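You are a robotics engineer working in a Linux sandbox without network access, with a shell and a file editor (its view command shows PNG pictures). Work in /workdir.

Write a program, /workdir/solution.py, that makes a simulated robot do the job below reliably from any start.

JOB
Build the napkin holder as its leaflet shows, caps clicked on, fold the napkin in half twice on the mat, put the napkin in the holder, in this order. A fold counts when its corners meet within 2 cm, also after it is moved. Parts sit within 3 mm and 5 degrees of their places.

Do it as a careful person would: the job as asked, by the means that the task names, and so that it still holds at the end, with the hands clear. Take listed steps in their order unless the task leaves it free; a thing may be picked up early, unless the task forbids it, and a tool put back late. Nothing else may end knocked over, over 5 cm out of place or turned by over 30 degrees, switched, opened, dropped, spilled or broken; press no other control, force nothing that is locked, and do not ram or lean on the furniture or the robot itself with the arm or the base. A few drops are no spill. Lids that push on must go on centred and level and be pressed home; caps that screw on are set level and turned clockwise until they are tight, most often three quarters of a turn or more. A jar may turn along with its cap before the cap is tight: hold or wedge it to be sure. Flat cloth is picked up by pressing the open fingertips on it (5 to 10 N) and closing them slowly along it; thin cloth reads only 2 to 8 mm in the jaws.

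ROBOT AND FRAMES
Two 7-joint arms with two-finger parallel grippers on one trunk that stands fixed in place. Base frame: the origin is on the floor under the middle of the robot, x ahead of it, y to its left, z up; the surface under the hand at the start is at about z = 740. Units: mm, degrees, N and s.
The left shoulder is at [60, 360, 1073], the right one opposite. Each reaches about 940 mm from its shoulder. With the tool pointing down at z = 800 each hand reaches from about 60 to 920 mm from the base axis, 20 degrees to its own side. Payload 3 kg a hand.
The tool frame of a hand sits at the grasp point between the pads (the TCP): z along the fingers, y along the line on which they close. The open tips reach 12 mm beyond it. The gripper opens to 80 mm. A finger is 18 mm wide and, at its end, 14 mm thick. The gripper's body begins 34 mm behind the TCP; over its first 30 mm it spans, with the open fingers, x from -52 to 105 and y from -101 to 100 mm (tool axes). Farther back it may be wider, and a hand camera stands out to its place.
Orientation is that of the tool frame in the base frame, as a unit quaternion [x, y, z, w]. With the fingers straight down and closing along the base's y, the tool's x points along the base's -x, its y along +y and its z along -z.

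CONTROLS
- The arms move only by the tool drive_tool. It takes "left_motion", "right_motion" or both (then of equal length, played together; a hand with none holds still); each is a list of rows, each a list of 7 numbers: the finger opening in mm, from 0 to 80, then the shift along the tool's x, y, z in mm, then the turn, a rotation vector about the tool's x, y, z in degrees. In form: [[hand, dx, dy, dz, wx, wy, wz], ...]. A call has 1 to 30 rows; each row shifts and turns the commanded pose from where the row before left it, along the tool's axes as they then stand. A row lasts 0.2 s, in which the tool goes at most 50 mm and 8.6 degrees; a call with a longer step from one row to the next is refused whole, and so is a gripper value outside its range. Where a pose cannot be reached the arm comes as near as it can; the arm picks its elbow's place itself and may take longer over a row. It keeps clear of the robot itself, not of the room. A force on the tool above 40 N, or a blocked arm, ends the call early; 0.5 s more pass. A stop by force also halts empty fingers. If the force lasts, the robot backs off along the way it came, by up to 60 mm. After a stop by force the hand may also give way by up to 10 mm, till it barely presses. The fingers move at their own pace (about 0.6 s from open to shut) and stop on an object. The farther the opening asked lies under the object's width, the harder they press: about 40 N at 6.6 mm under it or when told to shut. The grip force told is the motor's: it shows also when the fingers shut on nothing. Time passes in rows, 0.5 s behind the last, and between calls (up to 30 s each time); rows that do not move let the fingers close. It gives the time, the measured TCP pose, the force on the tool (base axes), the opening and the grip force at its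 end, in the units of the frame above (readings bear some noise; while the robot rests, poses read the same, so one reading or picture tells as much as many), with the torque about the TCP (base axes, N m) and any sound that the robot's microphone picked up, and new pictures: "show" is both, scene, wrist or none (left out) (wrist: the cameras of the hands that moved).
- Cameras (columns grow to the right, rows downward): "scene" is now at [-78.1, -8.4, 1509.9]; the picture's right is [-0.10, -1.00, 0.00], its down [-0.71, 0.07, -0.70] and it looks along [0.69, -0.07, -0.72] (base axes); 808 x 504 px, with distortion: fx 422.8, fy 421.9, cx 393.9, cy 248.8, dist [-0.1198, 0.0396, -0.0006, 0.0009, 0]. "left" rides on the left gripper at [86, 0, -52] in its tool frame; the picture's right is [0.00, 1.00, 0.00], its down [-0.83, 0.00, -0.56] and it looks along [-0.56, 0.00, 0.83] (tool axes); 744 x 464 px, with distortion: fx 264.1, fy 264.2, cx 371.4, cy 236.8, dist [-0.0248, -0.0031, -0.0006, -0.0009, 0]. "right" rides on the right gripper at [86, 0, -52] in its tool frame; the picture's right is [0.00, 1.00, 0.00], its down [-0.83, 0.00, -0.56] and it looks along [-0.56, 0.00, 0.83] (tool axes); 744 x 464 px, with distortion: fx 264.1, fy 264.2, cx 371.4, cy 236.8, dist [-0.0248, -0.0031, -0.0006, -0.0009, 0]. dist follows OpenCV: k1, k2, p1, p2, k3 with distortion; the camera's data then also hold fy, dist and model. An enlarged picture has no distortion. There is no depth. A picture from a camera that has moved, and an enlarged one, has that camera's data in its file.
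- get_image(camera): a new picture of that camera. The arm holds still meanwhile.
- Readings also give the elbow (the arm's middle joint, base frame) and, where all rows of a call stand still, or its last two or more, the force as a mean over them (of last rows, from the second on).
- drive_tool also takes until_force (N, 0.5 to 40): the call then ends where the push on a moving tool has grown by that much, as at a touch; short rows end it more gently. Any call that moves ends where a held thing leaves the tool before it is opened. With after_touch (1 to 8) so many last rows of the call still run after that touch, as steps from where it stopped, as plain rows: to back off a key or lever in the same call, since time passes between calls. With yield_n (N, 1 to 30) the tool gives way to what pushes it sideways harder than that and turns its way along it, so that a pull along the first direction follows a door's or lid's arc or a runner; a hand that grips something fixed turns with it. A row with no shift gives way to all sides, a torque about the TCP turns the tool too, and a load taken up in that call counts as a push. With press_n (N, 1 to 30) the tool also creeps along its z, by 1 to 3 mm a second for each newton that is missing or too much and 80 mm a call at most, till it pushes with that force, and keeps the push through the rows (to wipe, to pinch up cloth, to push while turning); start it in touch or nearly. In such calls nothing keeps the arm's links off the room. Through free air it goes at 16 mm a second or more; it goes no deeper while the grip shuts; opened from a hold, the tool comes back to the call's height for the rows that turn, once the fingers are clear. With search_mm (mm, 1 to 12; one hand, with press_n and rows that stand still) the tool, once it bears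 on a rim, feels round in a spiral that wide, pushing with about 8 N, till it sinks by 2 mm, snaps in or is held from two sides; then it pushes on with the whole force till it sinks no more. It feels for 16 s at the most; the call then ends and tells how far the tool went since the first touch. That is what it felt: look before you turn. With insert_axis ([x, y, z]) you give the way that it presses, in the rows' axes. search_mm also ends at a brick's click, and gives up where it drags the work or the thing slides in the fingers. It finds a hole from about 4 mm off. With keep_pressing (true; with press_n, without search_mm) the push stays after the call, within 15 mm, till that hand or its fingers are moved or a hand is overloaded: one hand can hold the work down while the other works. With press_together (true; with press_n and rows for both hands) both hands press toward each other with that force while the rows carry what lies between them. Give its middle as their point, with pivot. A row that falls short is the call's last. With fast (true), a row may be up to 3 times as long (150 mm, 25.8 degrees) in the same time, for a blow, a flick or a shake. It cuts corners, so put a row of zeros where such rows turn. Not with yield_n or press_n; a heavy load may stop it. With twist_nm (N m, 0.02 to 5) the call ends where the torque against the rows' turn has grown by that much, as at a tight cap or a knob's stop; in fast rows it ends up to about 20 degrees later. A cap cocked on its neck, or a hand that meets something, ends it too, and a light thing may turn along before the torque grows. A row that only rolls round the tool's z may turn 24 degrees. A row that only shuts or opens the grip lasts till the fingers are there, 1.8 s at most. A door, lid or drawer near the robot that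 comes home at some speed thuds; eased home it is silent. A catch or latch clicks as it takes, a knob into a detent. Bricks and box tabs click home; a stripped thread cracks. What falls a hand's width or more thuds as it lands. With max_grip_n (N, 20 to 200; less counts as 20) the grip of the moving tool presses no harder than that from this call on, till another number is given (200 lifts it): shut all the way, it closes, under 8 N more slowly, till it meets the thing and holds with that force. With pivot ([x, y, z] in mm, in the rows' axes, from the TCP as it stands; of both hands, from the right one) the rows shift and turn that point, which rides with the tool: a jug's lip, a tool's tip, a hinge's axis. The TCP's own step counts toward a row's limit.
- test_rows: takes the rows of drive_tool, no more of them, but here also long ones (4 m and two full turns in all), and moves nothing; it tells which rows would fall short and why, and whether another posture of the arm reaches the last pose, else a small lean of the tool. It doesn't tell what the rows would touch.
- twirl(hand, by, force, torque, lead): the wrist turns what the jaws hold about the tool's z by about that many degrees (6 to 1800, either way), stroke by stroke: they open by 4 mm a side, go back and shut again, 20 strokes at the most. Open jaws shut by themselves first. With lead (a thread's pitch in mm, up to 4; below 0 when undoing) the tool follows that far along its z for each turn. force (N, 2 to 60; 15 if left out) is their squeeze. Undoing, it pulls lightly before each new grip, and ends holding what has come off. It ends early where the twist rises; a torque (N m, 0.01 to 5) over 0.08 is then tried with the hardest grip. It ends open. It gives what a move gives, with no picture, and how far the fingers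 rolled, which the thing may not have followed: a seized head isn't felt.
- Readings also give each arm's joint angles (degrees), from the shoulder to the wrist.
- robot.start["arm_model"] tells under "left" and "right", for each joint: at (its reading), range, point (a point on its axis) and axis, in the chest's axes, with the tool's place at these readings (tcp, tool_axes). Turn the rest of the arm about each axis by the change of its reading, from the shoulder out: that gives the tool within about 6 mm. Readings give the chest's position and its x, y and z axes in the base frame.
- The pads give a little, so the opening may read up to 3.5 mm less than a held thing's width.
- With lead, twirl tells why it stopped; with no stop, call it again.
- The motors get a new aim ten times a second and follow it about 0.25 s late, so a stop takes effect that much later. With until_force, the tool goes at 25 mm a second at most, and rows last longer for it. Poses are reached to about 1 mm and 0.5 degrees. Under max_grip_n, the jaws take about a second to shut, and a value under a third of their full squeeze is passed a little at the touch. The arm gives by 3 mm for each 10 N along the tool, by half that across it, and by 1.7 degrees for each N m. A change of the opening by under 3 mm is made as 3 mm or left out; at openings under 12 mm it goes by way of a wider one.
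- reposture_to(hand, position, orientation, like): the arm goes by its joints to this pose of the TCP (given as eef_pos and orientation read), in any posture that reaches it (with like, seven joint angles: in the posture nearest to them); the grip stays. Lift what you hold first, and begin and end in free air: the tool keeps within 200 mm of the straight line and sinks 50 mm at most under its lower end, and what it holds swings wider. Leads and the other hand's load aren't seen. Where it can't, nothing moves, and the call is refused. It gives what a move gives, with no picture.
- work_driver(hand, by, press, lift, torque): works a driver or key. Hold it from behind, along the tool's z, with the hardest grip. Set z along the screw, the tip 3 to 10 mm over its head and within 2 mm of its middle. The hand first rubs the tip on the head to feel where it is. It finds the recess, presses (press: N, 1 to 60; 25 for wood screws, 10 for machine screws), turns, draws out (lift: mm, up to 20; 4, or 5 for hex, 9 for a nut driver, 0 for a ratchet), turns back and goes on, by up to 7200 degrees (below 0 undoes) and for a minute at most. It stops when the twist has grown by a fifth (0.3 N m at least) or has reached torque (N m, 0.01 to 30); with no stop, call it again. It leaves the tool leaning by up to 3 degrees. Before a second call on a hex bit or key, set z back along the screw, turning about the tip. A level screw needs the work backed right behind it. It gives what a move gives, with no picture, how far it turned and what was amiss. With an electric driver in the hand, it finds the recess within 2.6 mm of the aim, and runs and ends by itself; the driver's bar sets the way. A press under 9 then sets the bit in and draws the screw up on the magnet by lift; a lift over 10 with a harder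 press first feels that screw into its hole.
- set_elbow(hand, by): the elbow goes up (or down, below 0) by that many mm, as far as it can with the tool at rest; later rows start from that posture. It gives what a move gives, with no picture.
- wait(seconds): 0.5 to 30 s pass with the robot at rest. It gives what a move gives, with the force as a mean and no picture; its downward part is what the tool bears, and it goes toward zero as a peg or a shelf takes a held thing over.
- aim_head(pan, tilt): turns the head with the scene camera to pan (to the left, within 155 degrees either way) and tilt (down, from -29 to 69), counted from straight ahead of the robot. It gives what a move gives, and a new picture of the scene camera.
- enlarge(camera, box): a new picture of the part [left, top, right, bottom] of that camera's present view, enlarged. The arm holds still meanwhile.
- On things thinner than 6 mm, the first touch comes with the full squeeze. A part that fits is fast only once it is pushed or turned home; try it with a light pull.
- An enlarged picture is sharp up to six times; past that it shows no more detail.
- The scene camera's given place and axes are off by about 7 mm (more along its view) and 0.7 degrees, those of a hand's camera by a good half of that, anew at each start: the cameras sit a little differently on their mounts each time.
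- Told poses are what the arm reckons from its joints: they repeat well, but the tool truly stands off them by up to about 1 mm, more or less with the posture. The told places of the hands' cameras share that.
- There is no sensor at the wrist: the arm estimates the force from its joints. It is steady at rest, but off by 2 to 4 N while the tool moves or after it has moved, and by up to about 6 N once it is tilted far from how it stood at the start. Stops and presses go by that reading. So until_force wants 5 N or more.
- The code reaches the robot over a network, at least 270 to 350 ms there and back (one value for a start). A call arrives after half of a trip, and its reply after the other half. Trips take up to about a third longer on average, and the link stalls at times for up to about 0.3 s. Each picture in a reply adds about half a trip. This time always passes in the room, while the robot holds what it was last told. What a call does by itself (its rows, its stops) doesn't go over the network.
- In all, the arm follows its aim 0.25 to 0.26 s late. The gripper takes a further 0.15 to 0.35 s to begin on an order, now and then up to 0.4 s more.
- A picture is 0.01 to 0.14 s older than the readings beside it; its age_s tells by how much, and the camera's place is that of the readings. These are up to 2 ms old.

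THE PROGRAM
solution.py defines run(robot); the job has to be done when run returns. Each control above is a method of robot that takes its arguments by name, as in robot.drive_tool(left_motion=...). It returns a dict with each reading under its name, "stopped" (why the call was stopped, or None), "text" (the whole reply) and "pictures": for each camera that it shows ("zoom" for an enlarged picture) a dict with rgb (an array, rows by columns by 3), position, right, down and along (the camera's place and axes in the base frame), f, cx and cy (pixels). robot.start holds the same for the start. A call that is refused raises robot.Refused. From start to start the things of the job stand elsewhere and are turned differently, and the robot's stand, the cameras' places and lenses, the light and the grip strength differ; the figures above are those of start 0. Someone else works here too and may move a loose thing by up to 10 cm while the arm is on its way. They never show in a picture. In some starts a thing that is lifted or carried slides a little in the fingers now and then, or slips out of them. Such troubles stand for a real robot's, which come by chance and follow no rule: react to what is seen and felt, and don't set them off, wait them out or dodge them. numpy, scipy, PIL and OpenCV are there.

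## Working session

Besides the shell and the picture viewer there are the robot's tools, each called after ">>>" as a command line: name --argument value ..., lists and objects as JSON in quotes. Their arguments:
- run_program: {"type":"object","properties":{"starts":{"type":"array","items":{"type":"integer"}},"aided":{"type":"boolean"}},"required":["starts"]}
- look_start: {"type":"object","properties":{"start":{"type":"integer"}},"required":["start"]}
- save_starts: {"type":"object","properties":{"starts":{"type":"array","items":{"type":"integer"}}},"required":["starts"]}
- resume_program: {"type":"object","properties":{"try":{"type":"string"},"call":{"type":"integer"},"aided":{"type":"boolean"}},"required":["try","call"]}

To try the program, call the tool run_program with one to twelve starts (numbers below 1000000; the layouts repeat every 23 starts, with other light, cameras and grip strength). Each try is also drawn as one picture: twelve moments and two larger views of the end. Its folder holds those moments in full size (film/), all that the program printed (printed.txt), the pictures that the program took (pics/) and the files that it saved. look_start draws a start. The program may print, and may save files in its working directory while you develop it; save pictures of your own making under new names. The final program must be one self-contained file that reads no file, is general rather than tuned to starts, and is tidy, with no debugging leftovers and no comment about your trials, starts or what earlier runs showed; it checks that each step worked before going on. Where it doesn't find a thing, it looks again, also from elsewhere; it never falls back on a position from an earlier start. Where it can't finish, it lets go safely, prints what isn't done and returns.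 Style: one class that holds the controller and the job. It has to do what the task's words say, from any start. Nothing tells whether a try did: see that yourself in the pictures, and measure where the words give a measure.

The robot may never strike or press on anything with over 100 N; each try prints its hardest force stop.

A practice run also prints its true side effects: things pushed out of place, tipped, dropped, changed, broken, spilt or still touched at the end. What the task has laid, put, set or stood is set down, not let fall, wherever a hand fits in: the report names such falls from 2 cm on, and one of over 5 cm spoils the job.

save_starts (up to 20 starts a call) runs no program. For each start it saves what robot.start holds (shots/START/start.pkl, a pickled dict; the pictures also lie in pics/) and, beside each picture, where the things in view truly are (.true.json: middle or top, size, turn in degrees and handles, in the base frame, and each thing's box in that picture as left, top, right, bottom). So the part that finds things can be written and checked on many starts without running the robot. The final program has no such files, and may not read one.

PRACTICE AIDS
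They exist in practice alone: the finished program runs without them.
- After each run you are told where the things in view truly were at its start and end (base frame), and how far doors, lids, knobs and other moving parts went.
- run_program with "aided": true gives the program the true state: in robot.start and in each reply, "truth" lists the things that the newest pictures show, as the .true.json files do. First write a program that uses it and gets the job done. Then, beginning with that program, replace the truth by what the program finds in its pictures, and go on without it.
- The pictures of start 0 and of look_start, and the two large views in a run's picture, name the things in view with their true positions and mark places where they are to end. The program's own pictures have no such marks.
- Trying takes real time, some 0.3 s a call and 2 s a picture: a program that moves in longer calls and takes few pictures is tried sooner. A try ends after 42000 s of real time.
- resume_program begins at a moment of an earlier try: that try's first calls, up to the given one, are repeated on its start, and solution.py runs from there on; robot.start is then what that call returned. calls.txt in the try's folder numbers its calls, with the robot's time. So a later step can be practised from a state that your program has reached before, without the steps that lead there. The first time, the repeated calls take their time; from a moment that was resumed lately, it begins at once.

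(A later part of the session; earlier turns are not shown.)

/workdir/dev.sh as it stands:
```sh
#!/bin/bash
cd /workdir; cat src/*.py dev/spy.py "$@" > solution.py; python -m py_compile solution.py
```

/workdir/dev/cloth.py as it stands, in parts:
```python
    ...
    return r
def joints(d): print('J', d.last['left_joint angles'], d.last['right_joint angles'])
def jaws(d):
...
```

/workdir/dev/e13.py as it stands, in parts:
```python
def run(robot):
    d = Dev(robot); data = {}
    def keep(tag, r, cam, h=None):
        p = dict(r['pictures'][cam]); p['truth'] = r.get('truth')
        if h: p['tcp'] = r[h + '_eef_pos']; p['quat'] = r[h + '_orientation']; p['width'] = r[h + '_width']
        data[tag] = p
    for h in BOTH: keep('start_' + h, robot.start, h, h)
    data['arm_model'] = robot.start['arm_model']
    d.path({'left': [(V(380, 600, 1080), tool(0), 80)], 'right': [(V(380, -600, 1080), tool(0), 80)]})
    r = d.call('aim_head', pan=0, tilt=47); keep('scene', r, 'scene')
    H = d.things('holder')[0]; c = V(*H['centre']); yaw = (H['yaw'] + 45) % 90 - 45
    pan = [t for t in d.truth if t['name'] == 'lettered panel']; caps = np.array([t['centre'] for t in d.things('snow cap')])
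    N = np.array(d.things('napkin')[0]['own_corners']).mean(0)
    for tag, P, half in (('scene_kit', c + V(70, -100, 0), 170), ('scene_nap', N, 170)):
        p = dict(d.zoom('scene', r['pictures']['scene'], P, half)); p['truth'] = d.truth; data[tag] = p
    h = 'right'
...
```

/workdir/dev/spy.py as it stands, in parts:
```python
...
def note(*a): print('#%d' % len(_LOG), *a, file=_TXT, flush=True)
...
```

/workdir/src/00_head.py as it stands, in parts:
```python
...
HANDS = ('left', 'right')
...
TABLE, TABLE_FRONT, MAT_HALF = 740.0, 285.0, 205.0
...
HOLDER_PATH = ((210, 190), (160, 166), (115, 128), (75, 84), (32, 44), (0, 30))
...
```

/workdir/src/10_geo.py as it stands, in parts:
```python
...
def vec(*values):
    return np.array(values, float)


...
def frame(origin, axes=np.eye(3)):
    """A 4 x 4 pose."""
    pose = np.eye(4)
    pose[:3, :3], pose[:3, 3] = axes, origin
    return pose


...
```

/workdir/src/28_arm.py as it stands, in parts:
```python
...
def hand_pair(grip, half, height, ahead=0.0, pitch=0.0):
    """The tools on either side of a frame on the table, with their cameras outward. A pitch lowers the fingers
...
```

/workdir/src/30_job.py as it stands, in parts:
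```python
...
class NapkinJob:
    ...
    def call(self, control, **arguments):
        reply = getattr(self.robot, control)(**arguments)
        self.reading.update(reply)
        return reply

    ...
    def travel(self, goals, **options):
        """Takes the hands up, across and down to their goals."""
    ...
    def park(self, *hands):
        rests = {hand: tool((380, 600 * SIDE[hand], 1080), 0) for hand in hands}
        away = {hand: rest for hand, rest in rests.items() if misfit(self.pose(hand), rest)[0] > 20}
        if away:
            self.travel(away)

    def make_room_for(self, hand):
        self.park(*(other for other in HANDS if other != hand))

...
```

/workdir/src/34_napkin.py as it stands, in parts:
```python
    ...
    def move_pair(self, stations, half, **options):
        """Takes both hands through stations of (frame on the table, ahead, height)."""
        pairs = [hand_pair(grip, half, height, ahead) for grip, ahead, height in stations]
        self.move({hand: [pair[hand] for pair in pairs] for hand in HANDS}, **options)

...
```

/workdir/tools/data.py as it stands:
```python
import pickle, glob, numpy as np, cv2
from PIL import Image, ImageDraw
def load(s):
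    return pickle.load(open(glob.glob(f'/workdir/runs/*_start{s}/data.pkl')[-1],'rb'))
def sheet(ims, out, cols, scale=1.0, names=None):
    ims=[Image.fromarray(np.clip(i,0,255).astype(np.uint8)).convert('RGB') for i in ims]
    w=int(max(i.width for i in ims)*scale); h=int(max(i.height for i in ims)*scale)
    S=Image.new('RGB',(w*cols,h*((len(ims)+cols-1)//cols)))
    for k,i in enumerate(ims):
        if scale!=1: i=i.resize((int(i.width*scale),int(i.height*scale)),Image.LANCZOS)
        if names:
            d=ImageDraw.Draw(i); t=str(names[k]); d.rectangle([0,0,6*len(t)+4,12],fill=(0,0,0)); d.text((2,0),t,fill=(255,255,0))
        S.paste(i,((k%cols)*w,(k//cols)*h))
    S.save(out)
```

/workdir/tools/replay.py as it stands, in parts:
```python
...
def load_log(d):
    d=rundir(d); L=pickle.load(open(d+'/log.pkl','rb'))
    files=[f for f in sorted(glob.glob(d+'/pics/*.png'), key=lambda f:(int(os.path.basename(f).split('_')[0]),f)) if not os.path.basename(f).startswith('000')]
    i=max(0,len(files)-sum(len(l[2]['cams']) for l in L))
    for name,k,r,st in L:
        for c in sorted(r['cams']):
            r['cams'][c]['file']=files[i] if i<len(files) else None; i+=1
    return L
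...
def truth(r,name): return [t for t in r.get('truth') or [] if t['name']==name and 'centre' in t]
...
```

```bash
cd /workdir && cat src/20_cam.py src/25_models.py; cat tools/replay.py
```

```text
# ---------------------------------------------------------------- pictures

def camera_pose(picture):
    axes = np.c_[picture['right'], picture['down'], picture['along']]
    return frame(picture['position'], Rotation.from_matrix(axes).as_matrix())


def project(view, points, camera=None):
    """Pixels of base-frame points; points outside the lens's field get pixels far off."""
    local = apply(inverse(view['camera'] if camera is None else camera), points)
    depth = np.maximum(local[..., 2], 1e-3)
    x, y = local[..., 0] / depth, local[..., 1] / depth
    r2 = np.minimum(x * x + y * y, 4.0)
    k1, k2, p1, p2, k3 = view.get('dist', np.zeros(5))
    radial = 1 + r2 * (k1 + r2 * (k2 + r2 * k3))
    u = x * radial + 2 * p1 * x * y + p2 * (r2 + 2 * x * x)
    v = y * radial + 2 * p2 * x * y + p1 * (r2 + 2 * y * y)
    pixels = np.stack([view['f'] * u + view['cx'], view.get('fy', view['f']) * v + view['cy']], -1) - 0.5
    return np.where(r2[..., None] < 4.0, pixels, -1e4)


def inside(view, pixels, margin=0):
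    height, width = view['rgb'].shape[:2]
    return ((pixels >= margin) & (pixels <= vec(width - 1, height - 1) - margin)).all(-1)


def sample(image, pixels):
    """Bilinear samples of an image at a two-dimensional array of pixels."""
    return cv2.remap(image, pixels.astype(np.float32), None, cv2.INTER_LINEAR, borderMode=cv2.BORDER_REPLICATE)


def tints(rgb):
    """Per pixel: log R/B, log G*G/(R*B) and the log of the brightness."""
    red, green, blue = cv2.split(np.log(cv2.GaussianBlur(rgb.astype(np.float32), (0, 0), 0.7) + 4))
    return cv2.merge([red - blue, 2 * green - red - blue, (red + green + blue) / 3])


def colour_cast(tint, cast):
    """Improves a guess of the camera's colour cast by the table's colour, if enough of it shows."""
    colours = tint[::4, ::4, :2].reshape(-1, 2) - COLOURS['table']
    for radius in (0.25, 0.12, 0.08):
        table = norm((colours - cast) * (1, 1.6)) < radius
        if table.mean() < 0.08:
            break
        cast = np.median(colours[table], axis=0)
    return cast


def has_colour(tint, *names):
    """Where the nearest of the known colours is one of these."""
    distances = np.stack([norm(tint[..., :2] - np.float32(c)) for c in COLOURS.values()], -1)
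    return np.isin(distances.argmin(-1), [list(COLOURS).index(name) for name in names])


def plan(view, z, middle, half, step):
    """The view as seen from straight above, for things at height z:
    the places of its cells, their tints, and which of them the camera sees."""
    xs, ys = (np.arange(m - h, m + h, step) for m, h in zip(middle, np.broadcast_to(half, 2)))
    places = np.stack(np.broadcast_arrays(xs[:, None], ys[None], z), -1)
    pixels = project(view, places)
    seen = inside(view, pixels, 2) & (sample(view['covered'], pixels) < 0.5)
    return places, sample(view['tint'], pixels), seen


def masked(view, boxes):
    """The view without the part of the picture that these boxes fill."""
    mask = view['covered'].copy()
    grid = np.array(list(itertools.product(np.linspace(-1, 1, 9), repeat=3)))
    for middle, half in boxes:
        pixels = project(view, apply(middle, grid * half))
        pixels = pixels[pixels[:, 0] > -1e4]
        if len(pixels):
            cv2.fillConvexPoly(mask, cv2.convexHull(pixels.astype(np.int32)), 1)
    return dict(view, covered=mask)


def peaks(score, least, apart):
    """Indices of the local maxima above a threshold, best first."""
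    found = np.argwhere((score == ndimage.maximum_filter(score, 5)) & (score > least))
    kept = []
    for index in sorted(map(tuple, found), key=lambda i: -score[i]):
        if all(norm(np.subtract(index, other)) > apart for other in kept):
            kept.append(index)
    return kept


def distinct(poses, apart):
    """The poses without those that lie close to an earlier one."""
    return [pose for k, pose in enumerate(poses) if all(norm(pose[:2, 3] - other[:2, 3]) > apart for other in poses[:k])]


# ---------------------------------------------------------------- shapes

def finger_boxes(opening):
    gap = opening / 2
    return [box(np.eye(4), x, (side * gap, side * (gap + thick)), z) for side in (1, -1)
            for x, thick, z in (((-9, 9), 14, (2, 12)), ((-10, 10), 20, (-13, 2)), ((-11, 11), 26, (-34, -13)))]


def hand_boxes(opening):
    """Fingers, body, camera and wrist in the tool's frame."""
    origin = np.eye(4)
    camera = frame((90, 0, -63), turn((0, -34, 0)))
    return finger_boxes(opening) + [
        box(origin, (-22, 22), (-101, 101), (-60, -34)), box(origin, (-32, 32), (-104, 104), (-100, -60)),
        box(origin, (-52, 0), (-18, 18), (-80, -41)), box(camera, (-15, 15), (-22, 22), (-14, 14)),
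        box(origin, (0, 85), (-15, 15), (-95, -62)), box(origin, (-46, 46), (-46, 46), (-260, -100))]


def grown(boxes, margin):
    return [(middle, half + margin) for middle, half in boxes]


def post_frame(corner):
    """A post's place on the holder, with x and y pointing outward."""
    return frame((0, 0, 0), spin(90 * corner)) @ frame((POST_AT, POST_AT, 0))


def slot_frame(side):
    """Where a seated panel stands on the holder, with x along it."""
    return frame((0, 0, 0), spin(90 * side)) @ frame((POST_AT, 0, FLOOR), spin(90))


def prism_edges(pose, corners, bottom, top):
    ring = list(zip(corners, corners[1:] + corners[:1]))
    edges = [((*a, z), (*b, z)) for a, b in ring for z in (bottom, top)] + [((*a, bottom), (*a, top)) for a in corners]
    return [apply(pose, edge) for edge in edges]


def rectangle(x, y):
    return [(x, y), (-x, y), (-x, -y), (x, -y)]


def panel_box(pose):
    return box(pose, (-PANEL_HALF, PANEL_HALF), (-PANEL_THICK / 2, PANEL_THICK / 2), (0, PANEL_HIGH))


def cap_box(pose):
    return box(pose, (-CAP_RADIUS, CAP_RADIUS), (-CAP_RADIUS, CAP_RADIUS), (0, CAP_HIGH))


def cap_frame(corner):
    return post_frame(corner) @ frame((0, 0, POST_TOP))


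def holder_boxes():
    boxes = [box(np.eye(4), (-BASE_HALF, BASE_HALF), (-BASE_HALF, BASE_HALF), (0, FLOOR))]
    for corner in range(4):
        boxes += [box(post_frame(corner), x, y, (0, POST_TOP)) for x, y in (
            ((-6, 12), (-6, 12)), ((-12, 0), (3.5, 12)), ((3.5, 12), (-12, 0)), ((-12, -3.5), (-12, -3.5)))]
        boxes.append(box(post_frame(corner), (-2.7, 2.7), (-2.7, 2.7), (0, PEG_TOP)))
    return boxes


def edge_outline(edges, solids, covers=()):
    """An outline function for straight edges: eye -> visible points and their directions."""
    points, directions = [], []
    for a, b in edges:
        length = norm(b - a)
        count = max(1, round(length ** 0.7 / 1.3))
        points += [a + (b - a) * t for t in np.linspace(1.5, length - 1.5, count + 2)[1:-1] / length]
        directions += [unit(b - a)] * count
    points, directions = np.array(points), np.array(directions)
    blockers = grown(solids, -0.15) + list(covers)

    def outline(eye):
        visible = ~hidden(blockers, eye, points)
        return points[visible], directions[visible]
    return outline


def holder_outline(sides=(), corners=()):
    """The holder's edges that show with panels on these sides and caps on these corners."""
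    post = [(12, 12), (-12, 12), (-12, 3.5), (-6, 3.5), (-6, -3.5), (-12, -3.5),
            (-12, -12), (-3.5, -12), (-3.5, -6), (3.5, -6), (3.5, -12), (12, -12)]
    edges, inner = [], POST_AT - POST_HALF
    for k in range(4):
        edges += [edge for edge in prism_edges(post_frame(k), post, FLOOR, POST_TOP) if edge[:, 2].max() > FLOOR]
        side = frame((0, 0, 0), spin(90 * k))
        edges += [apply(side, [(BASE_HALF, -half, z), (BASE_HALF, half, z)]) for half, z in ((BASE_HALF, 0), (inner, FLOOR))]
    covers = grown([panel_box(slot_frame(k)) for k in sides], 0.7) + [cap_box(cap_frame(k)) for k in corners]
    return edge_outline(edges, holder_boxes(), covers)


def panel_outline(whole=False):
    """The edges of a panel's top face, or of all of it; the short ones count four times."""
    edges = prism_edges(np.eye(4), rectangle(PANEL_HALF, PANEL_THICK / 2), 0, PANEL_HIGH)
    edges = [edge for edge in edges if whole or edge[:, 2].min() > 0]
    return edge_outline(edges + [edge for edge in edges if norm(edge[1] - edge[0]) < 10] * 3, [panel_box(np.eye(4))])


def pad_outline(opening):
    """The tip and the back of the dark pads, on the camera's side of the fingers."""
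    edges = []
    for side in (1, -1):
        corner = vec(8.9, side * (opening / 2 + 9.3), 9.2)
        edges += [np.array([corner, corner - (0, 0, 14)]), np.array([corner, corner - (0, side * 9, 0)])] * 6
    return edge_outline(edges, [])


def cap_outline(eye):
    """A cap's silhouette: a short cylinder under a dome."""
    rings = [(CAP_RADIUS, z) for z in np.linspace(0, CAP_SIDE, 5)[:-1]]
    rings += [(CAP_RADIUS * c, CAP_SIDE + (CAP_HIGH - CAP_SIDE) * s) for c, s, _ in map(heading, range(0, 91, 6))]
    circle = np.array([heading(a) for a in range(0, 360, 6)])
    points = np.concatenate([circle * radius + (0, 0, z) for radius, z in rings])
    axes = Rotation.align_vectors([unit(vec(0, 0, 10) - eye)], [(0, 0, 1)])[0].as_matrix()
    local = (points - eye) @ axes
    hull = points[cv2.convexHull(np.float32(local[:, :2] / local[:, 2:] * 1000), returnPoints=False)[:, 0]]
    hull = np.vstack([hull, hull[:1]])
    along = np.r_[0, np.cumsum(norm(np.diff(hull, axis=0)))]
    even = np.stack([np.interp(np.linspace(0, along[-1], 61)[:-1], along, hull[:, k]) for k in range(3)], -1)
    return even, unit(np.roll(even, -1, 0) - np.roll(even, 1, 0))


# ---------------------------------------------------------------- fitting shapes to pictures

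def edge_profiles(view, outline, pose, reach):
    """Along the normals of a shape's visible outline: how sharply the colour changes within `reach` pixels.
    `pose` is the shape's place in the camera's frame."""
    points, directions = outline(inverse(pose)[:3, 3])
    pixels = project(view, apply(pose, points), np.eye(4))
    tangents = project(view, apply(pose, points + 0.5 * directions), np.eye(4)) - pixels
    usable = inside(view, pixels, 4) & (norm(tangents) > 0.05) & (norm(tangents) < 10)
    usable[usable] = view['covered'][tuple(np.round(pixels[usable, ::-1]).astype(int).T)] < 0.5
    points, pixels, tangents = points[usable], pixels[usable], unit(tangents[usable])
    normals = tangents[:, ::-1] * (1, -1)
    offsets = np.arange(-reach, reach + 0.1, 0.5)
    if not len(points):
        return points, pixels, normals, offsets, np.zeros((0, len(offsets)))
    lines = pixels[:, None] + normals[:, None] * np.r_[-reach - 0.5, offsets, reach + 0.5][:, None]
    colours = sum(sample(view['smooth'], lines + tangents[:, None] * k) for k in (-1, 0, 1)) / 3
    return points, pixels, normals, offsets, norm(colours[:, 2:] - colours[:, :-2])


def normal_shifts(view, place, params, points, normals):
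    """How far each point moves along its normal, in pixels, per unit of each parameter."""
    here = project(view, apply(place(view, params), points), np.eye(4))
    return np.stack([((project(view, apply(place(view, params + step), points), np.eye(4)) - here) * normals).sum(1) / 0.01
                     for step in np.eye(len(params)) * 0.01], -1)


def sweep(view, outline, place, params, spans):
    """The best of a grid of parameters within the spans, by the edges that the outline then lies on."""
    points, _, normals, offsets, edges = edge_profiles(view, outline, place(view, params), 40)
    if len(points) < 10:
        return params
    edges = ndimage.maximum_filter1d(np.tanh(edges / 15), 3, axis=1)
    shifts = normal_shifts(view, place, params, points, normals)
    counts = np.clip(np.ceil(spans * np.percentile(np.abs(shifts), 80, axis=0) / 2), 0, 8).astype(int)
    grid = np.array(list(itertools.product(*(np.linspace(-s, s, 2 * n + 1) * (n > 0) for s, n in zip(spans, counts)))))
    index = np.clip(np.round((grid @ shifts.T - offsets[0]) * 2), 0, len(offsets) - 1).astype(int)
    return params + grid[edges[np.arange(len(points)), index].sum(1).argmax()]


def fit(sightings, params, prior, spread):
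    """Moves outlines onto the edges in pictures. A sighting is (view, outline, place), where place(view, params)
    gives the outline's pose in the camera's frame; the parameters are expected within `spread` of `prior`.
    Returns the parameters and, for the worst sighting, the share of its outline that lies on an edge."""
    params, spread = np.array(params, float), np.array(spread, float)
    for width in (3, 2.5, 2, 1.5, 1.2, 1, 1, 1):
        rows, targets, support = [np.diag(1 / spread)], [(prior - params) / spread], []
        for view, outline, place in sightings:
            points, _, normals, offsets, edges = edge_profiles(view, outline, place(view, params), np.ceil(2 * width) + 1)
            if len(points) < 10:
                return params, 0.0
            crest = np.zeros_like(edges)
            crest[:, 1:-1] = edges[:, 1:-1] * (edges[:, 1:-1] >= np.maximum(edges[:, :-2], edges[:, 2:]))
            best = np.clip((np.sqrt(crest) * np.exp(-(offsets / width) ** 2 / 4)).argmax(1), 1, len(offsets) - 2)
            before, top, after = (edges[np.arange(len(best)), best + k] for k in (-1, 0, 1))
            offset = offsets[best] + np.clip(0.25 * (after - before) / (2 * top - before - after + 1e-6), -0.5, 0.5)
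            weight = np.clip((top - 4) / 10, 0, 1) / (1 + (2 * offset / width) ** 2)
            rows.append(normal_shifts(view, place, params, points, normals) * weight[:, None])
            targets.append(offset * weight)
            support.append(np.mean((top > 5) & (np.abs(offset) < 1.2)))
        params = params + np.linalg.lstsq(np.vstack(rows), np.concatenate(targets), rcond=None)[0]
    return params, min(support)


def upright(params):
    """The pose of a thing that stands level: x, y, z and yaw."""
    return frame(params[:3], spin(params[3]))


def levelled(pose, z):
    return frame(at(pose[:3, 3], z), spin(yaw_of(pose)))


def track(view, outline, pose, spans, tilt=0.0):
    """Finds a thing near this pose, within these spans of x, y, z and yaw in its own axes.
    Returns its pose and the share of its outline that the picture bears out."""
    def place(view, step):
        return inverse(view['camera']) @ nudged(pose, step)
    spans = vec(*spans[:3], 0, 0, spans[3])
    step = sweep(view, outline, place, np.zeros(6), spans)
    step = sweep(view, outline, place, step, spans / 3)
    spread = spans / 2 + (0, 0, 0, tilt, tilt, 0) + 1e-3
    step, support = fit([(view, outline, place)], step, step * (1, 1, 0, 0, 0, 1), spread)
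    return nudged(pose, step), support


def calibrate(view, holder, outline):
    """Where a hand's camera truly sits, from a view of the holder that also shows the pads.
    Returns the correction to the camera's pose, the holder's pose and the support."""
    def on_holder(view, params):
        return inverse(nudged(view['camera'], params[:6])) @ holder @ upright(params[6:])

    def on_tool(view, params):
        return inverse(nudged(view['camera'], params[:6])) @ view['tool']

    def mount_for(xy):
        return np.r_[at(xy, TABLE - holder[2, 3]) @ view['camera'][:3, :3], 0, 0, 0]

    holder, _ = track(view, outline, holder, (20, 20, 16, 4))
    bare, pads = dict(view, covered=view['covered'] * 0), pad_outline(view['opening'])
    xy = sweep(bare, pads, lambda view, xy: on_tool(view, mount_for(xy)), np.zeros(2), vec(10, 10))
    params = np.r_[mount_for(xy), np.zeros(4)]
    holder = raised(shifted(holder, at(xy, 0)), TABLE)
    params, support = fit([(view, outline, on_holder), (bare, pads, on_tool)], params, np.zeros(10),
                          (4, 4, 8, 0.5, 0.5, 0.5, 20, 20, 2, 5))
    return params[:6], holder @ upright(params[6:]), support
"""Replays a logged run through the present src; stops at call `upto`. Use: job, g = replay(dir, upto)"""
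import sys, glob, pickle, os, numpy as np, cv2
sys.path.insert(0,'/workdir/tools')
from data import sheet
from PIL import Image
def rundir(s):
    s=str(s); return s if '/' in s else sorted(glob.glob(f'/workdir/runs/*_start{s}'))[-1]
def load_log(d):
    d=rundir(d); L=pickle.load(open(d+'/log.pkl','rb'))
    files=[f for f in sorted(glob.glob(d+'/pics/*.png'), key=lambda f:(int(os.path.basename(f).split('_')[0]),f)) if not os.path.basename(f).startswith('000')]
    i=max(0,len(files)-sum(len(l[2]['cams']) for l in L))
    for name,k,r,st in L:
        for c in sorted(r['cams']):
            r['cams'][c]['file']=files[i] if i<len(files) else None; i+=1
    return L
class Done(BaseException): pass
class Fake:
    class Refused(Exception): pass
    def __init__(s,d,upto):
        s.L=load_log(d); s.i=0; s.upto=upto or len(s.L); s.start=pickle.load(open(rundir(d)+'/start.pkl','rb'))
    def __getattr__(s,name):
        def f(**k):
            if s.i>=s.upto: s.next=(name,k); raise Done()
            n,kk,r,st=s.L[s.i]
            if n!=name: print('diverged at',s.i+1,n,name); raise Done()
            s.i+=1; r=dict(r); r['pictures']={c:dict(p,rgb=np.array(Image.open(p['file']).convert('RGB'))) for c,p in r['cams'].items()}
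            return r
        return f
def source():
    g={}; exec(compile(''.join(open(f).read() for f in sorted(glob.glob('/workdir/src/*.py'))),'src','exec'),g); return g
def replay(d,upto=None,g=None):
    g=g or source(); job=g['NapkinJob'](Fake(d,upto)); look=job.look; job.seen=[]
    def keep(c): v=look(c); job.seen=job.seen[-3:]+[v]; return v
    job.look=keep
    try: job.run()
    except Done: pass
    return job,g
def pic(d,n,L=None):
    L=L or load_log(d)
    while not L[n-1][2]['cams']: n-=1
    return np.array(Image.open(list(L[n-1][2]['cams'].values())[0]['file']).convert('RGB'))
def truth(r,name): return [t for t in r.get('truth') or [] if t['name']==name and 'centre' in t]
def show(d,ns,cols=2,scale=1.0,crop=None):
    L=load_log(d); ims=[pic(d,n,L) for n in ns]
    if crop: ims=[i[crop[1]:crop[3],crop[0]:crop[2]] for i in ims]
    sheet(ims,'/workdir/v/a.png',cols,scale,list(ns))
def view_at(job,g,L,n):
    """The view of logged call n, with the job's present calibration."""
    class R:
        def get_image(s,camera): return {'pictures':{camera:dict(L[n-1][2]['cams'][camera],rgb=pic(None,n,L))}}
    for k in range(n): job.reading.update(L[k][2])
    keep=job.robot; job.robot=R(); v=g['NapkinJob'].look(job,L[n-1][1]['camera']); job.robot=keep; return v
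def draw(g,v,outline,pose,scale=2,img=None,col=(255,0,0)):
    if img is None:
        img=v['rgb'].copy(); img[v['covered']>0.5]=img[v['covered']>0.5]*0.7+np.array([0,0,70]); img=cv2.resize(img,None,fx=scale,fy=scale,interpolation=cv2.INTER_CUBIC)
    pts,pix,_,_,_=g['edge_profiles'](v,outline,g['inverse'](v['camera'])@pose,2)
    for u in pix: cv2.circle(img,tuple(np.round(((u+0.5)*scale-0.5)*16).astype(int)),14,col,-1,cv2.LINE_AA,4)
    return img
np.set_printoptions(precision=2,suppress=True,linewidth=220)
```

```bash
cd /workdir/tools && python - <<'E'
from replay import *
for d,ns in (('/workdir/runs/148_start69',(84,90,93,94,95,96)),('/workdir/runs/148_start71',(36,40,41,42))):
    L=load_log(d)
    for n in ns:
        r=L[n-1][2]
        print(n, r['left_joint angles'], r['left_elbow'], r['right_joint angles'], r['right_elbow'])
        if n in (94,95,96,41): print('   ', r['text'][:500].replace('\n',' | '))
s=pickle.load(open('/workdir/runs/148_start69/start.pkl','rb'))
print(s['arm_model'])
E
```

```text
84 [-33.2, 38.3, 60.3, 126.9, -50.9, 44.1, -28.4] [290.2, 424.8, 1296.1] [74.2, 29.9, -39.7, 122.0, 31.0, 38.3, -76.1] [169.1, -169.9, 1315.1]
90 [-16.3, 40.4, 38.7, 127.2, -90.4, 27.1, 6.5] [318.1, 381.8, 1271.9] [72.1, 41.3, -28.9, 126.2, 43.6, 6.7, -80.8] [179.0, -122.0, 1262.9]
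93 [-52.4, 26.9, 85.0, 124.8, -32.6, 57.3, -39.7] [216.3, 427.8, 1352.0] [85.0, 13.5, -52.6, 119.3, 13.2, 53.2, -64.3] [135.9, -243.9, 1368.7]
94 [-2.3, 77.8, 91.4, 63.4, -79.5, 96.8, -28.4] [371.3, 290.0, 1142.0] [58.6, 25.7, -52.5, 107.2, 23.8, 58.8, -93.3] [210.8, -239.1, 1336.1]
    time: 234.0 | left_eef_pos: [663.1, -83.9, 994.1] | left_orientation: [0.709, 0.705, -0.001, -0.002] | left_contact_force: [-0.2, -3.5, -2.4] | left_moment: [0.1, 0.11, 0.02] | left_width: 4.5 | left_finger_force: 8.5 | left_joint angles: [-2.3, 77.8, 91.4, 63.4, -79.5, 96.8, -28.4] | left_elbow: [371.3, 290.0, 1142.0] | left hand out of reach, approached as far as the arm can: row 18 (row 18: the arm would meet the other arm; short by 9.0 mm and 0.0 degrees) | right_eef_pos: [667.6, -236.5, 994.0] | right_orientatio
95 [-1.1, 78.4, 90.5, 62.3, -80.6, 94.3, -28.8] [371.1, 284.1, 1138.0] [56.1, 27.3, -51.3, 106.3, 25.1, 58.4, -95.4] [220.1, -238.0, 1330.1]
    time: 235.2 | left_eef_pos: [669.6, -93.9, 986.9] | left_orientation: [0.709, 0.705, 0.002, 0.015] | left_contact_force: [0.4, -3.0, -2.0] | left_moment: [-0.05, 0.05, 0.01] | left_width: 4.5 | left_finger_force: 8.0 | left_joint angles: [-1.1, 78.4, 90.5, 62.3, -80.6, 94.3, -28.8] | left_elbow: [371.1, 284.1, 1138.0] | left hand out of reach, approached as far as the arm can: row 1 (row 1: the arm would meet the other arm; short by 3.0 mm and 0.0 degrees) | right_eef_pos: [675.3, -247.2, 985.7] | right_orientation: 
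96 [-1.3, 78.4, 90.6, 62.6, -80.6, 93.7, -28.5] [371.0, 284.2, 1136.9] [53.8, 28.8, -50.2, 105.3, 26.4, 58.2, -97.1] [229.1, -237.1, 1324.0]
    time: 236.3 | left_eef_pos: [669.5, -96.4, 986.6] | left_orientation: [0.709, 0.705, 0.0, 0.02] | left_contact_force: [2.7, -8.8, -1.5] | left_moment: [-0.03, 0.28, 0.0] | left_width: 4.2 | left_finger_force: 6.7 | left_joint angles: [-1.3, 78.4, 90.6, 62.6, -80.6, 93.7, -28.5] | left_elbow: [371.0, 284.2, 1136.9] | left hand out of reach, approached as far as the arm can: row 1 (row 1: the arm would meet the other arm; short by 16.0 mm and 2.0 degrees) | right_eef_pos: [682.2, -256.3, 976.9] | right_orientation: [-0
36 [12.5, 32.6, -7.9, 107.3, 6.6, 40.5, -29.3] [295.9, 320.0, 1295.0] [28.3, 42.7, 11.8, 90.1, -10.7, 48.6, -75.7] [293.0, -215.0, 1249.9]
40 [11.1, 44.0, -6.0, 104.3, 7.7, 32.1, -29.8] [335.2, 315.1, 1242.9] [29.3, 53.1, 10.5, 87.1, -12.8, 40.7, -74.6] [316.1, -199.0, 1198.1]
41 [9.1, 57.0, 6.0, 78.5, -7.5, 44.7, -71.8] [363.9, 302.1, 1176.0] [46.9, 48.7, -0.1, 94.6, -0.1, 37.0, -12.4] [258.9, -147.1, 1220.2]
    time: 106.9 | left_eef_pos: [765.6, 187.0, 755.2] | left_orientation: [0.705, 0.71, 0.002, 0.0] | left_contact_force: [0.5, -0.9, 0.0] | left_moment: [-0.06, 0.09, -0.17] | left_width: 19.8 | left_finger_force: 0.0 | left_joint angles: [9.1, 57.0, 6.0, 78.5, -7.5, 44.7, -71.8] | left_elbow: [363.9, 302.1, 1176.0] | right_eef_pos: [522.0, 131.3, 753.9] | right_orientation: [-0.495, 0.869, -0.002, -0.002] | right_contact_force: [0.9, -2.2, 12.4] | right_moment: [-0.02, 0.13, 0.08] | right_width: 19.8 | right_finger_force: 0.
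42 [5.9, 57.4, 11.0, 78.6, -13.1, 45.1, -68.9] [367.3, 312.9, 1174.8] [52.5, 49.2, -5.4, 93.9, 6.8, 37.2, -16.6] [244.0, -132.0, 1218.1]
{'left': {'at': [20.39, 10.14, 6.49, 119.98, -1.53, 50.03, 27.63], 'range': [[-164.0, 164.0], [-99.0, 99.0], [-164.0, 164.0], [6.0, 174.0], [-164.0, 164.0], [-33.0, 179.0], [-209.0, 119.0]], 'point': [[60.0, 360.0, 0.0], [60.0, 360.0, 0.0], [112.2, 340.6, 311.1], [184.5, 303.7, 296.6], [492.7, 144.1, 112.7], [492.7, 144.1, 112.7], [570.4, 103.2, 5.6]], 'axis': [[0.0, 0.0, -1.0], [0.3485, 0.9373, 0.0], [-0.1651, 0.0614, -0.9844], [0.4506, 0.8925, -0.0199], [-0.6775, 0.3564, 0.6434], [0.466, 0.8848, 0.0006], [0.0009, -0.0011, 1.0]], 'slides': [False, False, False, False, False, False, False], 'tcp': [570.3, 103.3, -94.4], 'tool_axes': [[-1.0, 0.0025, 0.0009], [0.0025, 1.0, 0.0011], [-0.0009, 0.0011, -1.0]]}, 'right': {'at': [0.54, -31.54, 3.34, 155.26, 2.08, 56.22, 2.21], 'range': [[-164.0, 164.0], [-99.0, 99.0], [-164.0, 164.0], [6.0, 174.0], [-164.0, 164.0], [-33.0, 179.0], [-209.0, 119.0]], 'point': [[60.0, -360.0, 0.0], [60.0, -360.0, 0.0], [-105.3, -361.6, 269.3], [-35.1, -356.1, 312.4], [329.6, -338.9, 167.6], [329.6, -338.9, 167.6], [417.6, -335.5, 60.6]], 'axis': [[0.0, 0.0, 1.0], [-0.0095, 1.0, 0.0], [-0.523, -0.005, 0.8523], [-0.0591, 0.9978, -0.0305], [0.8308, 0.0322, -0.5556], [-0.039, 0.9992, -0.0003], [0.0005, -0.0003, -1.0]], 'slides': [False, False, False, False, False, False, False], 'tcp': [417.6, -335.6, -39.4], 'tool_axes': [[-1.0, -0.0004, -0.0005], [-0.0004, 1.0, -0.0003], [0.0005, -0.0003, -1.0]]}}
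```

View /workdir/runs/148_start69/film.png

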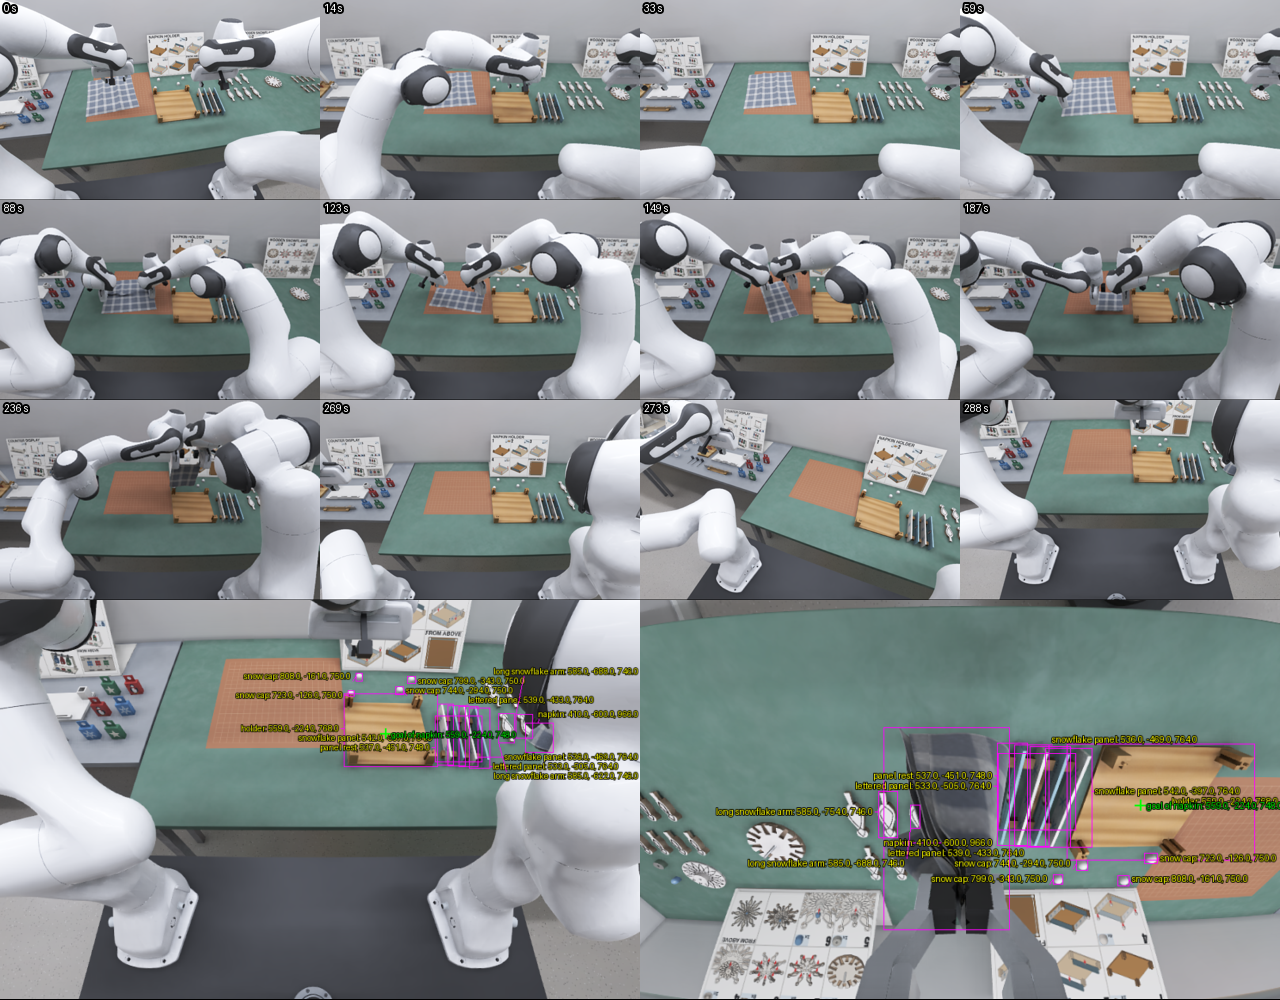

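```bash
cd /workdir/tools && python - <<'E'
from replay import *
for d in ('/workdir/runs/148_start74','/workdir/runs/148_start69','/workdir/runs/148_start71'):
    L=load_log(d); last=None; print(d)
    for n,(name,k,r,st) in enumerate(L,1):
        t=truth(r,'napkin')
        if t and r['cams']:
            C=np.array(t[0]['own_corners'])
            if last is None or np.abs(C-last).max()>4:
                print(n,st[-2:],np.round(C).astype(int).tolist(),t[0]['top_z']); last=C
E
sed -n '/^#16 /,/^#34 /p' ../runs/148_start74/spy.txt | cut -c1-200
```

```text
/workdir/runs/148_start74
3 ['measure_holder', 'overviews'] [[496, 456, 741], [472, 123, 741], [808, 105, 741], [831, 424, 741]] 751.0
33 ['g', 'spread_now'] [[706, 414, 741], [650, 82, 741], [683, 76, 741], [740, 402, 741]] 749.0
48 ['views', 'look'] [[746, 199, 741], [415, 138, 741], [421, 105, 741], [746, 162, 741]] 747.0
59 ['pinch_up', 'look'] [[740, 202, 741], [422, 144, 741], [433, 108, 741], [736, 161, 741]] 760.0
67 ['g', 'spread_now'] [[704, 158, 744], [717, 173, 742], [701, 148, 748], [743, 199, 743]] 778.0
/workdir/runs/148_start69
3 ['measure_holder', 'overviews'] [[540, 328, 741], [576, -4, 741], [910, 40, 741], [874, 356, 741]] 751.0
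26 ['views', 'look'] [[481, 329, 741], [516, -5, 741], [851, 33, 741], [815, 361, 741]] 748.0
44 ['g', 'spread_now'] [[733, 273, 741], [674, -61, 741], [675, -58, 741], [732, 267, 742]] 747.0
57 ['views', 'look'] [[810, 102, 741], [493, -14, 741], [496, -15, 741], [805, 99, 742]] 744.0
68 ['pinch_up', 'look'] [[800, 98, 741], [507, -13, 741], [510, -13, 741], [795, 96, 742]] 760.0
76 ['g', 'spread_now'] [[684, -41, 741], [682, -40, 741], [667, -47, 741], [674, -46, 743]] 758.0
100 ['views', 'look'] [[516, -259, 767], [520, -250, 762], [525, -238, 765], [522, -256, 774]] 930.0
103 ['views', 'look'] [[353, -655, 923], [361, -648, 918], [362, -630, 919], [368, -650, 927]] 1079.0
/workdir/runs/148_start71
3 ['measure_holder', 'overviews'] [[529, 369, 741], [525, 36, 741], [861, 38, 741], [864, 357, 741]] 751.0
32 ['g', 'spread_now'] [[630, 364, 742], [511, 48, 741], [517, 46, 741], [634, 357, 741]] 753.0
#16 hover_over_napkin>travel  l [662.9, 421.8, 850.0] w50.2 F[-1, 0, 2] r [642.3, 133.5, 850.3] w50.2 F[1, 0, 1]
#17 fold>hover_over_napkin camera=left
#18 fold>hover_over_napkin camera=right
#19 fit_to_edges>move_pair  l [662.3, 421.7, 786.8] w50.2 F[-1, 1, 2] r [641.0, 133.5, 786.6] w50.2 F[0, -1, 1]
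#20 fold>fit_to_edges camera=left
#21 fold>fit_to_edges camera=right
#22 pinch_up>move_pair  l [662.2, 420.5, 759.3] w50.2 F[-1, 0, 1] r [641.4, 132.9, 759.0] w50.2 F[1, -1, 2]
#23 pinch_up>move_pair  l [662.9, 420.1, 756.1] w50.2 F[-2, -1, 1] r [640.5, 133.8, 756.7] w50.2 F[2, -1, 2]
#24 g>pinch_up press_n=7 keep_pressing=True l [664.0, 420.2, 753.5] w50.2 F[-3, 0, 7] r [641.5, 134.1, 753.7] w50.2 F[-1, -2, 6]
#25 pinch_up>gather press_n=7 keep_pressing=True l [664.3, 420.1, 753.6] w26.4 F[-1, 1, 8] r [642.0, 134.3, 753.7] w26.1 F[1, 0, 6]
#26 pinch_up>gather press_n=7 keep_pressing=True l [664.2, 420.5, 753.5] w2.3 F[-2, 1, 7] r [641.5, 134.5, 753.7] w2.3 F[1, 0, 8]
#27 lay_cloth>move_pair  l [661.9, 420.7, 941.4] w2.3 F[-1, 2, 0] r [642.0, 133.5, 940.5] w2.3 F[0, -1, -1]
#28 lay_cloth>move_pair  l [809.5, 368.5, 923.1] w2.3 F[-1, 1, 2] r [759.0, 84.0, 922.8] w2.3 F[-1, 0, 2]
#29 g>lay_cloth  l [809.4, 368.5, 922.9] w2.3 F[-1, 1, 2] r [758.9, 84.0, 922.9] w2.3 F[-1, 0, 2]
#30 lay_cloth>move_pair  l [588.7, 409.1, 760.3] w2.3 F[1, 2, 1] r [538.9, 124.3, 759.9] w2.3 F[2, -2, -1]
#31 lay_cloth>set_grip  l [588.8, 409.0, 760.2] w46.2 F[0, 1, 1] r [538.8, 124.3, 759.7] w46.2 F[2, -1, -1]
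#32 lay_cloth>rise  l [588.6, 408.3, 870.1] w46.2 F[-2, 1, 1] r [539.4, 124.3, 870.1] w46.2 F[-1, -1, 0]
#33 g>spread_now camera=left
#34 park>travel  r [378.6, -599.8, 1080.4] w46.2 F[0, -1, 1]
```

```bash
cd /workdir && ls dev; cat dev/q.py; wc results.txt; tail -45 results.txt | cut -c1-260
```

```text
cloth.py
e1.py
e10.py
e11.py
e12.py
e13.py
e2.py
e3.py
e4.py
e5.py
e6.py
e7.py
e8.py
e9.py
lib.py
m1.py
m2.py
m3.py
m4.py
nap.py
q.py
queue.txt
results.txt
spy.py
x1.py
x10.py
x11.py
x12.py
x13.py
x14.py
x15.py
x16.py
x17.py
x18.py
x19.py
x2.py
x20.py
x21.py
x22.py
x23.py
x24.py
x25.py
x26.py
x27.py
x28.py
x29.py
x3.py
x30.py
x4.py
x5.py
x6.py
x7.py
x8.py
x9.py
xl.py
xm.py
def variant():
    import fcntl
    with open('/workdir/dev/queue.txt', 'r+') as f:
        fcntl.flock(f, fcntl.LOCK_EX); L = f.read().split('\n'); f.seek(0); f.truncate(); f.write('\n'.join(L[1:]))
    note('VARIANT', L[0]); return eval('dict(%s)' % L[0]), L[0]
def result(*a):
    with open('/workdir/dev/results.txt', 'a') as f: print(*a, file=f)wc: results.txt: No such file or directory
tail: cannot open 'results.txt' for reading: No such file or directory
```

```bash
cd /workdir && wc dev/results.txt; tail -40 dev/results.txt | cut -c1-250; cat dev/x28.py | cut -c1-260; cat dev/xl.py | cut -c1-200 | head -40
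```

```text
0 0 0 dev/results.txt
G0 = frame((440, 235, TABLE))
PATHS = dict(old=[(265, 167), (205, 147), (148, 127), (70, 72), (30, 36), (0, 20)],
             hi=[(310, 182), (205, 147), (148, 127), (70, 72), (30, 36), (0, 20)],
             mid=[(270, 182), (175, 140), (85, 85), (30, 36), (0, 20)],
             short=[(220, 182), (160, 148), (95, 92), (30, 34), (0, 20)])
def outline(job, g):
    return apply(inverse(g), np.array(things(job, 'napkin')[0]['corners'], float))
def report(job, tag, g=G0):
    Z = corners(job, g); O = outline(job, g); O = O[np.argsort(O[:, 0])]; result('   ', tag, I(Z[:, 0]), I(Z[:, 1]), 'e%d' % spread(Z), 'out', I(O[:, 0]), 'top', I(job.top), 'w', job.width('left'), job.width('right')); return Z
def lay(job, half, name, pitch=0, step=12, dz=0):
    path = [(a, z + dz * (z > 100), -pitch * min(1, z / 72)) for a, z in PATHS[name]]
    pair(job, G0, half, [(path[0][0], 200, -pitch), path[0]], 20); job.hold_still(HANDS, 4); pair(job, G0, half, path[1:], step)
def lift(job, half): pair(job, G0, half, [(60, 110), (110, 200)], 20)
def release(job, half, kind='sweep'):
    if kind == 'low': pair(job, G0, half, [(0, 17)], 8); kind = 'open'
    if kind == 'sweep': job.set_grip(HANDS, 26); pair(job, G0, half, [(-40, 25), (-65, 45), (-65, 130)], 8)
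    if kind == 'open': job.set_grip(HANDS, 80); pair(job, G0, half, [(0, 130)], 15)
    if kind == 'press':
        pair(job, G0, half, [(0, 17)], 8); press2(job, dict.fromkeys(HANDS, 70), 5, pre=1); pair(job, G0, half, [(0, 130)], 15)
def carry(job, fh, d=50, op=80, over=7, ci=17, F=7, pics=1, rel='open', path='short', dz=0, fin=3, up=2, z0=18):
    Z = corners(job, G0); O = outline(job, G0); a, b = sorted(sorted(O, key=lambda c: c[0])[:2], key=lambda c: c[1]); s = SIDE[fh]
    B = b if s > 0 else a; yaw = bearing(Z.mean(0) - B); g = G0 @ frame(at(B, 0), spin(yaw)); half = (166 - ci - (over - 9)) / 2
    g = g @ frame((d - op / 2, -s * (over - 9 + half), 0)); job.grip = dict.fromkeys(HANDS, float(op)); shot = lambda: pics and job.call('enlarge', camera=fh, box=[262, 265, 482, 410])
    pair(job, g, half, [(0, 60), (0, 22)], 25); one(job, HANDS, g, half, z0); press2(job, dict(job.grip), F, pre=3); shot(); press2(job, dict.fromkeys(HANDS, 30), F); shot(); press2(job, dict.fromkeys(HANDS, 14), F); shot()
    one(job, HANDS, g, half, z0 + up); jaws(job, [8] + [fin] * 3, 0); shot()
    pair(job, g, half, [(20, 110), (40, 200)], 18); Z = corners(job, G0); h = job.pose(fh)[2, 3] - TABLE - Z[:, 2]; shot()
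    lay(job, half, path, dz=dz); report(job, 'carried %s H%s' % ((d, op, over), I(h))); release(job, half, rel); report(job, rel); job.call('enlarge', camera=fh, box=[172, 130, 572, 400])
def faces(job, fh, c=11, op=50, z=18, fi=12, ci=17, pics=1, rel='open', path='short', fin=3, p=0):
    Z = corners(job, G0); O = outline(job, G0); a, b = sorted(sorted(O, key=lambda c: c[0])[:2], key=lambda c: c[1]); s = SIDE[fh]
    B = b if s > 0 else a; yaw = bearing(Z.mean(0) - B); g = G0 @ frame(at(B, 0), spin(yaw)); half = (166 - ci - fi) / 2
    g = g @ frame((c, -s * (fi + half), 0)); job.grip = dict.fromkeys(HANDS, float(op)); shot = lambda: pics and job.call('enlarge', camera=fh, box=[282, 275, 462, 395])
    pair(job, g, half, [(0, 60, p), (0, z + 4, p)], 25); one(job, HANDS, g, half, z, p); shot(); jaws(job, ramp(op, 16) + [16], 0); shot(); jaws(job, [12, 8] + [fin] * 3, 0)
    pair(job, g, half, [(20, 110), (40, 200)], 18); Z = corners(job, G0); h = job.pose(fh)[2, 3] - TABLE - Z[:, 2]
    lay(job, half, path); report(job, 'faces %s H%s' % ((c, z, fi, p), I(h))); release(job, half, rel); report(job, rel); job.call('enlarge', camera=fh, box=[172, 130, 572, 400])
def main(job):
    v, name, grip, half, fh = begin(); out = [name, '\n   ']
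    steps(job, grip, half, fh, v.get('do', 'open:50:50 g:26:26 g:12:12 C:18 F:18 j:3'), out); result(*out, I(corners(job, grip)[:, 0]), getattr(job, 'stops', ''))
    pair(job, grip, half, [(0, 200)], 15)
    for n, p in enumerate(v.get('lays', [('short',)])):
        if n: lift(job, half)
        lay(job, half, *p); report(job, str(p))
    release(job, half, v.get('rel', 'open')); report(job, v.get('rel', 'open'))
    for c in v.get('c', ()): carry(job, fh, **c)
    for c in v.get('f', ()): faces(job, fh, **c)
NEW = {'68b': ('118_start68', 75), '69b': ('118_start69', 56)}
STATES = {83: 62, 69: 63, 70: 65, 68: 65, 89: 72, 71: 52, 81: 61, 74: 51}
I = lambda a: np.round(a).astype(int)
def corners(job, g):
    job.call('get_image', camera='scene'); t = things(job, 'napkin')[0]; job.top = t['top_z'] - TABLE; return apply(inverse(g), np.array(t['own_corners'], float))
def jaws(job, gs, F, hands=HANDS):
    r = job.call('drive_tool', **{h + '_motion': [[float(g)] + [0] * 6 for g in gs] for h in hands}, **({'press_n': F} if F else {})); job.grip.update(dict.fromkeys(hands, float(gs[-1])))
    if r['stopped']: job.stops = getattr(job, 'stops', '') + ' STOP(%s)' % r['stopped'][:25]
    return r
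def pair(job, grip, half, path, step=15, **k):
    """path of (ahead, height[, pitch]); pitch > 0 lowers the finger on the +x side"""
    def pose(h, a, z, p=0):
        P = hand_pair(grip, half, z, a)[h]; return frame(P[:3, 3], turn(grip[:3, 1] * p) @ P[:3, :3])
    return job.drive({h: [pose(h, *s) for s in path] for h in HANDS}, step=step, **k)
def ramp(a, b, rate=4.2): return list(np.linspace(a, b, max(1, round(abs(a - b) / rate)) + 1)[1:])
def tilt(job, grip): return ' '.join('%.2f' % np.degrees(-job.pose(h)[2, 1] * np.sign(job.pose(h)[:3, 1] @ grip[:3, 0])) for h in HANDS)
def begin():
    v, name = variant(); job = _JOB[0]; restore(job, *(('031_start%d' % v['s'], STATES[v['s']]) if v['s'] in STATES else NEW[v['s']])); base, half = hands_frame(job); C = corners(job, base)
    free = np.sign(C[0, 1]); i1, i2 = v.get('ins', (17, 17)); half = (166 - i1 - i2) / 2
    a, b = C[C[:, 0] > C[:, 0].mean()].mean(0), C[C[:, 0] < C[:, 0].mean()].mean(0)
    grip = base @ frame(at((a + b) / 2, 0), spin(bearing(a - b))) @ frame((v.get('dx', 0), -free * (i1 + half), 0))
    return v, name, grip, half, 'left' if free > 0 else 'right'
def spread(Z): return max(norm(a - b) for a in Z for b in Z)
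def lays(job, half, tests, fh, way=1):
    g = frame((450, 235, TABLE))
    for n, (pitch, kind) in enumerate(tests):
        P = lambda path, s: pair(job, g, half, [(a, z, -p) for a, z, p in path], s)
        P([(200, 220, pitch)], 20); job.hold_still(HANDS, 4); Z = corners(job, g); h = job.pose('left')[2, 3] - TABLE - Z[:, 2]; job.call('enlarge', camera=fh, box=[222, 200, 522, 398])
        H = float(np.median(h)); e = min(pitch, 22)
        path = {'long': [(H + 123, H + 2, pitch), (H + 53, H - 20, pitch), (H - 17, H - 38, pitch), (85, 85, min(pitch, 45)), (30, 40, e), (0, 24, e)],
                'short': [(H + 22, H + 7, pitch), (H - 23, H - 20, pitch), (85, 85, min(pitch, 45)), (30, 40, e), (0, 24, e)]}[kind]
        P([(path[0][0], 205, pitch), path[0]], 20); job.hold_still(HANDS, 4); P(path[1:], 12); Z = corners(job, g)
        result('   ', pitch, kind, 'H', I(h), 'lay', I(Z[:, 0]), I(Z[:, 1]), 'e%d' % spread(Z), 'w', job.width('left'), job.width('right'))
        if n + 1 < len(tests): P([(60, 110, e), (110, 210, e)], 20)
def one(job, hands, grip, half, z, p=0.2, step=5):
    def pose(h):
        P = hand_pair(grip, half, z, 0)[h]; return frame(P[:3, 3], turn(grip[:3, 1] * p) @ P[:3, :3])
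    job.drive({h: [pose(h)] for h in hands}, step=step)
```

```bash
cd /workdir && python - <<'E'
import re
p='src/30_job.py'; s=open(p).read()
s=s.replace('''    def make_room_for(self, hand):
''','''    def swing_elbow(self, hand, swing):
        """Swings the elbow outward till the upper arm is turned by about this angle; the tool ends where it is."""
        for _ in range(3):
            angles = vec(*self.reading[hand + '_joint angles'])
            if abs(swing - angles[2]) < 12:
                return
            like = angles + (swing - angles[2]) * vec(-0.7, 0, 1, 0, -0.85, 0, 0.45)
            self.call('reposture_to', hand=hand, position=self.reading[hand + '_eef_pos'],
                      orientation=self.reading[hand + '_orientation'], like=like.tolist())

    def make_room_for(self, hand):
''')
open(p,'w').write(s)
E
cat > dev/y1.py <<'E'
def main(job):
    def J(tag): note(tag, *[np.round(job.reading[h + '_joint angles']).astype(int).tolist() for h in HANDS], 'short' if 'out of reach' in job.reading['text'] else '')
    job.park(*HANDS); J('park')
    for (x, y), (hx, hy), way in (((531, 34), (560, -240), 1), ((560, 300), (620, 20), 1), ((700, 100), (560, -280), -1)):
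        g = frame((x, y, TABLE))
        job.travel(hand_pair(g, 140, 160)); J('wide')
        for h in HANDS:
            job.swing_elbow(h, 45); J('swung ' + h)
        try:
            for st, tag in (((g, 0, 110), 'hover'), ((g, 0, 255), 'lift')):
                job.move_pair([st], 74, step=20); J(tag)
            rel = frame((hx - way * 56, hy, TABLE + 60))
            job.move_pair([(rel, way * 210, 195)], 74, step=18); J('start')
            job.move_pair([(rel, way * a, z) for a, z in HOLDER_PATH[:4]], 74, step=18); J('end')
        except Trouble: J('trouble')
        job.park(*HANDS); J('park')
E
./dev.sh dev/y1.py
```

```text
(no output)
```

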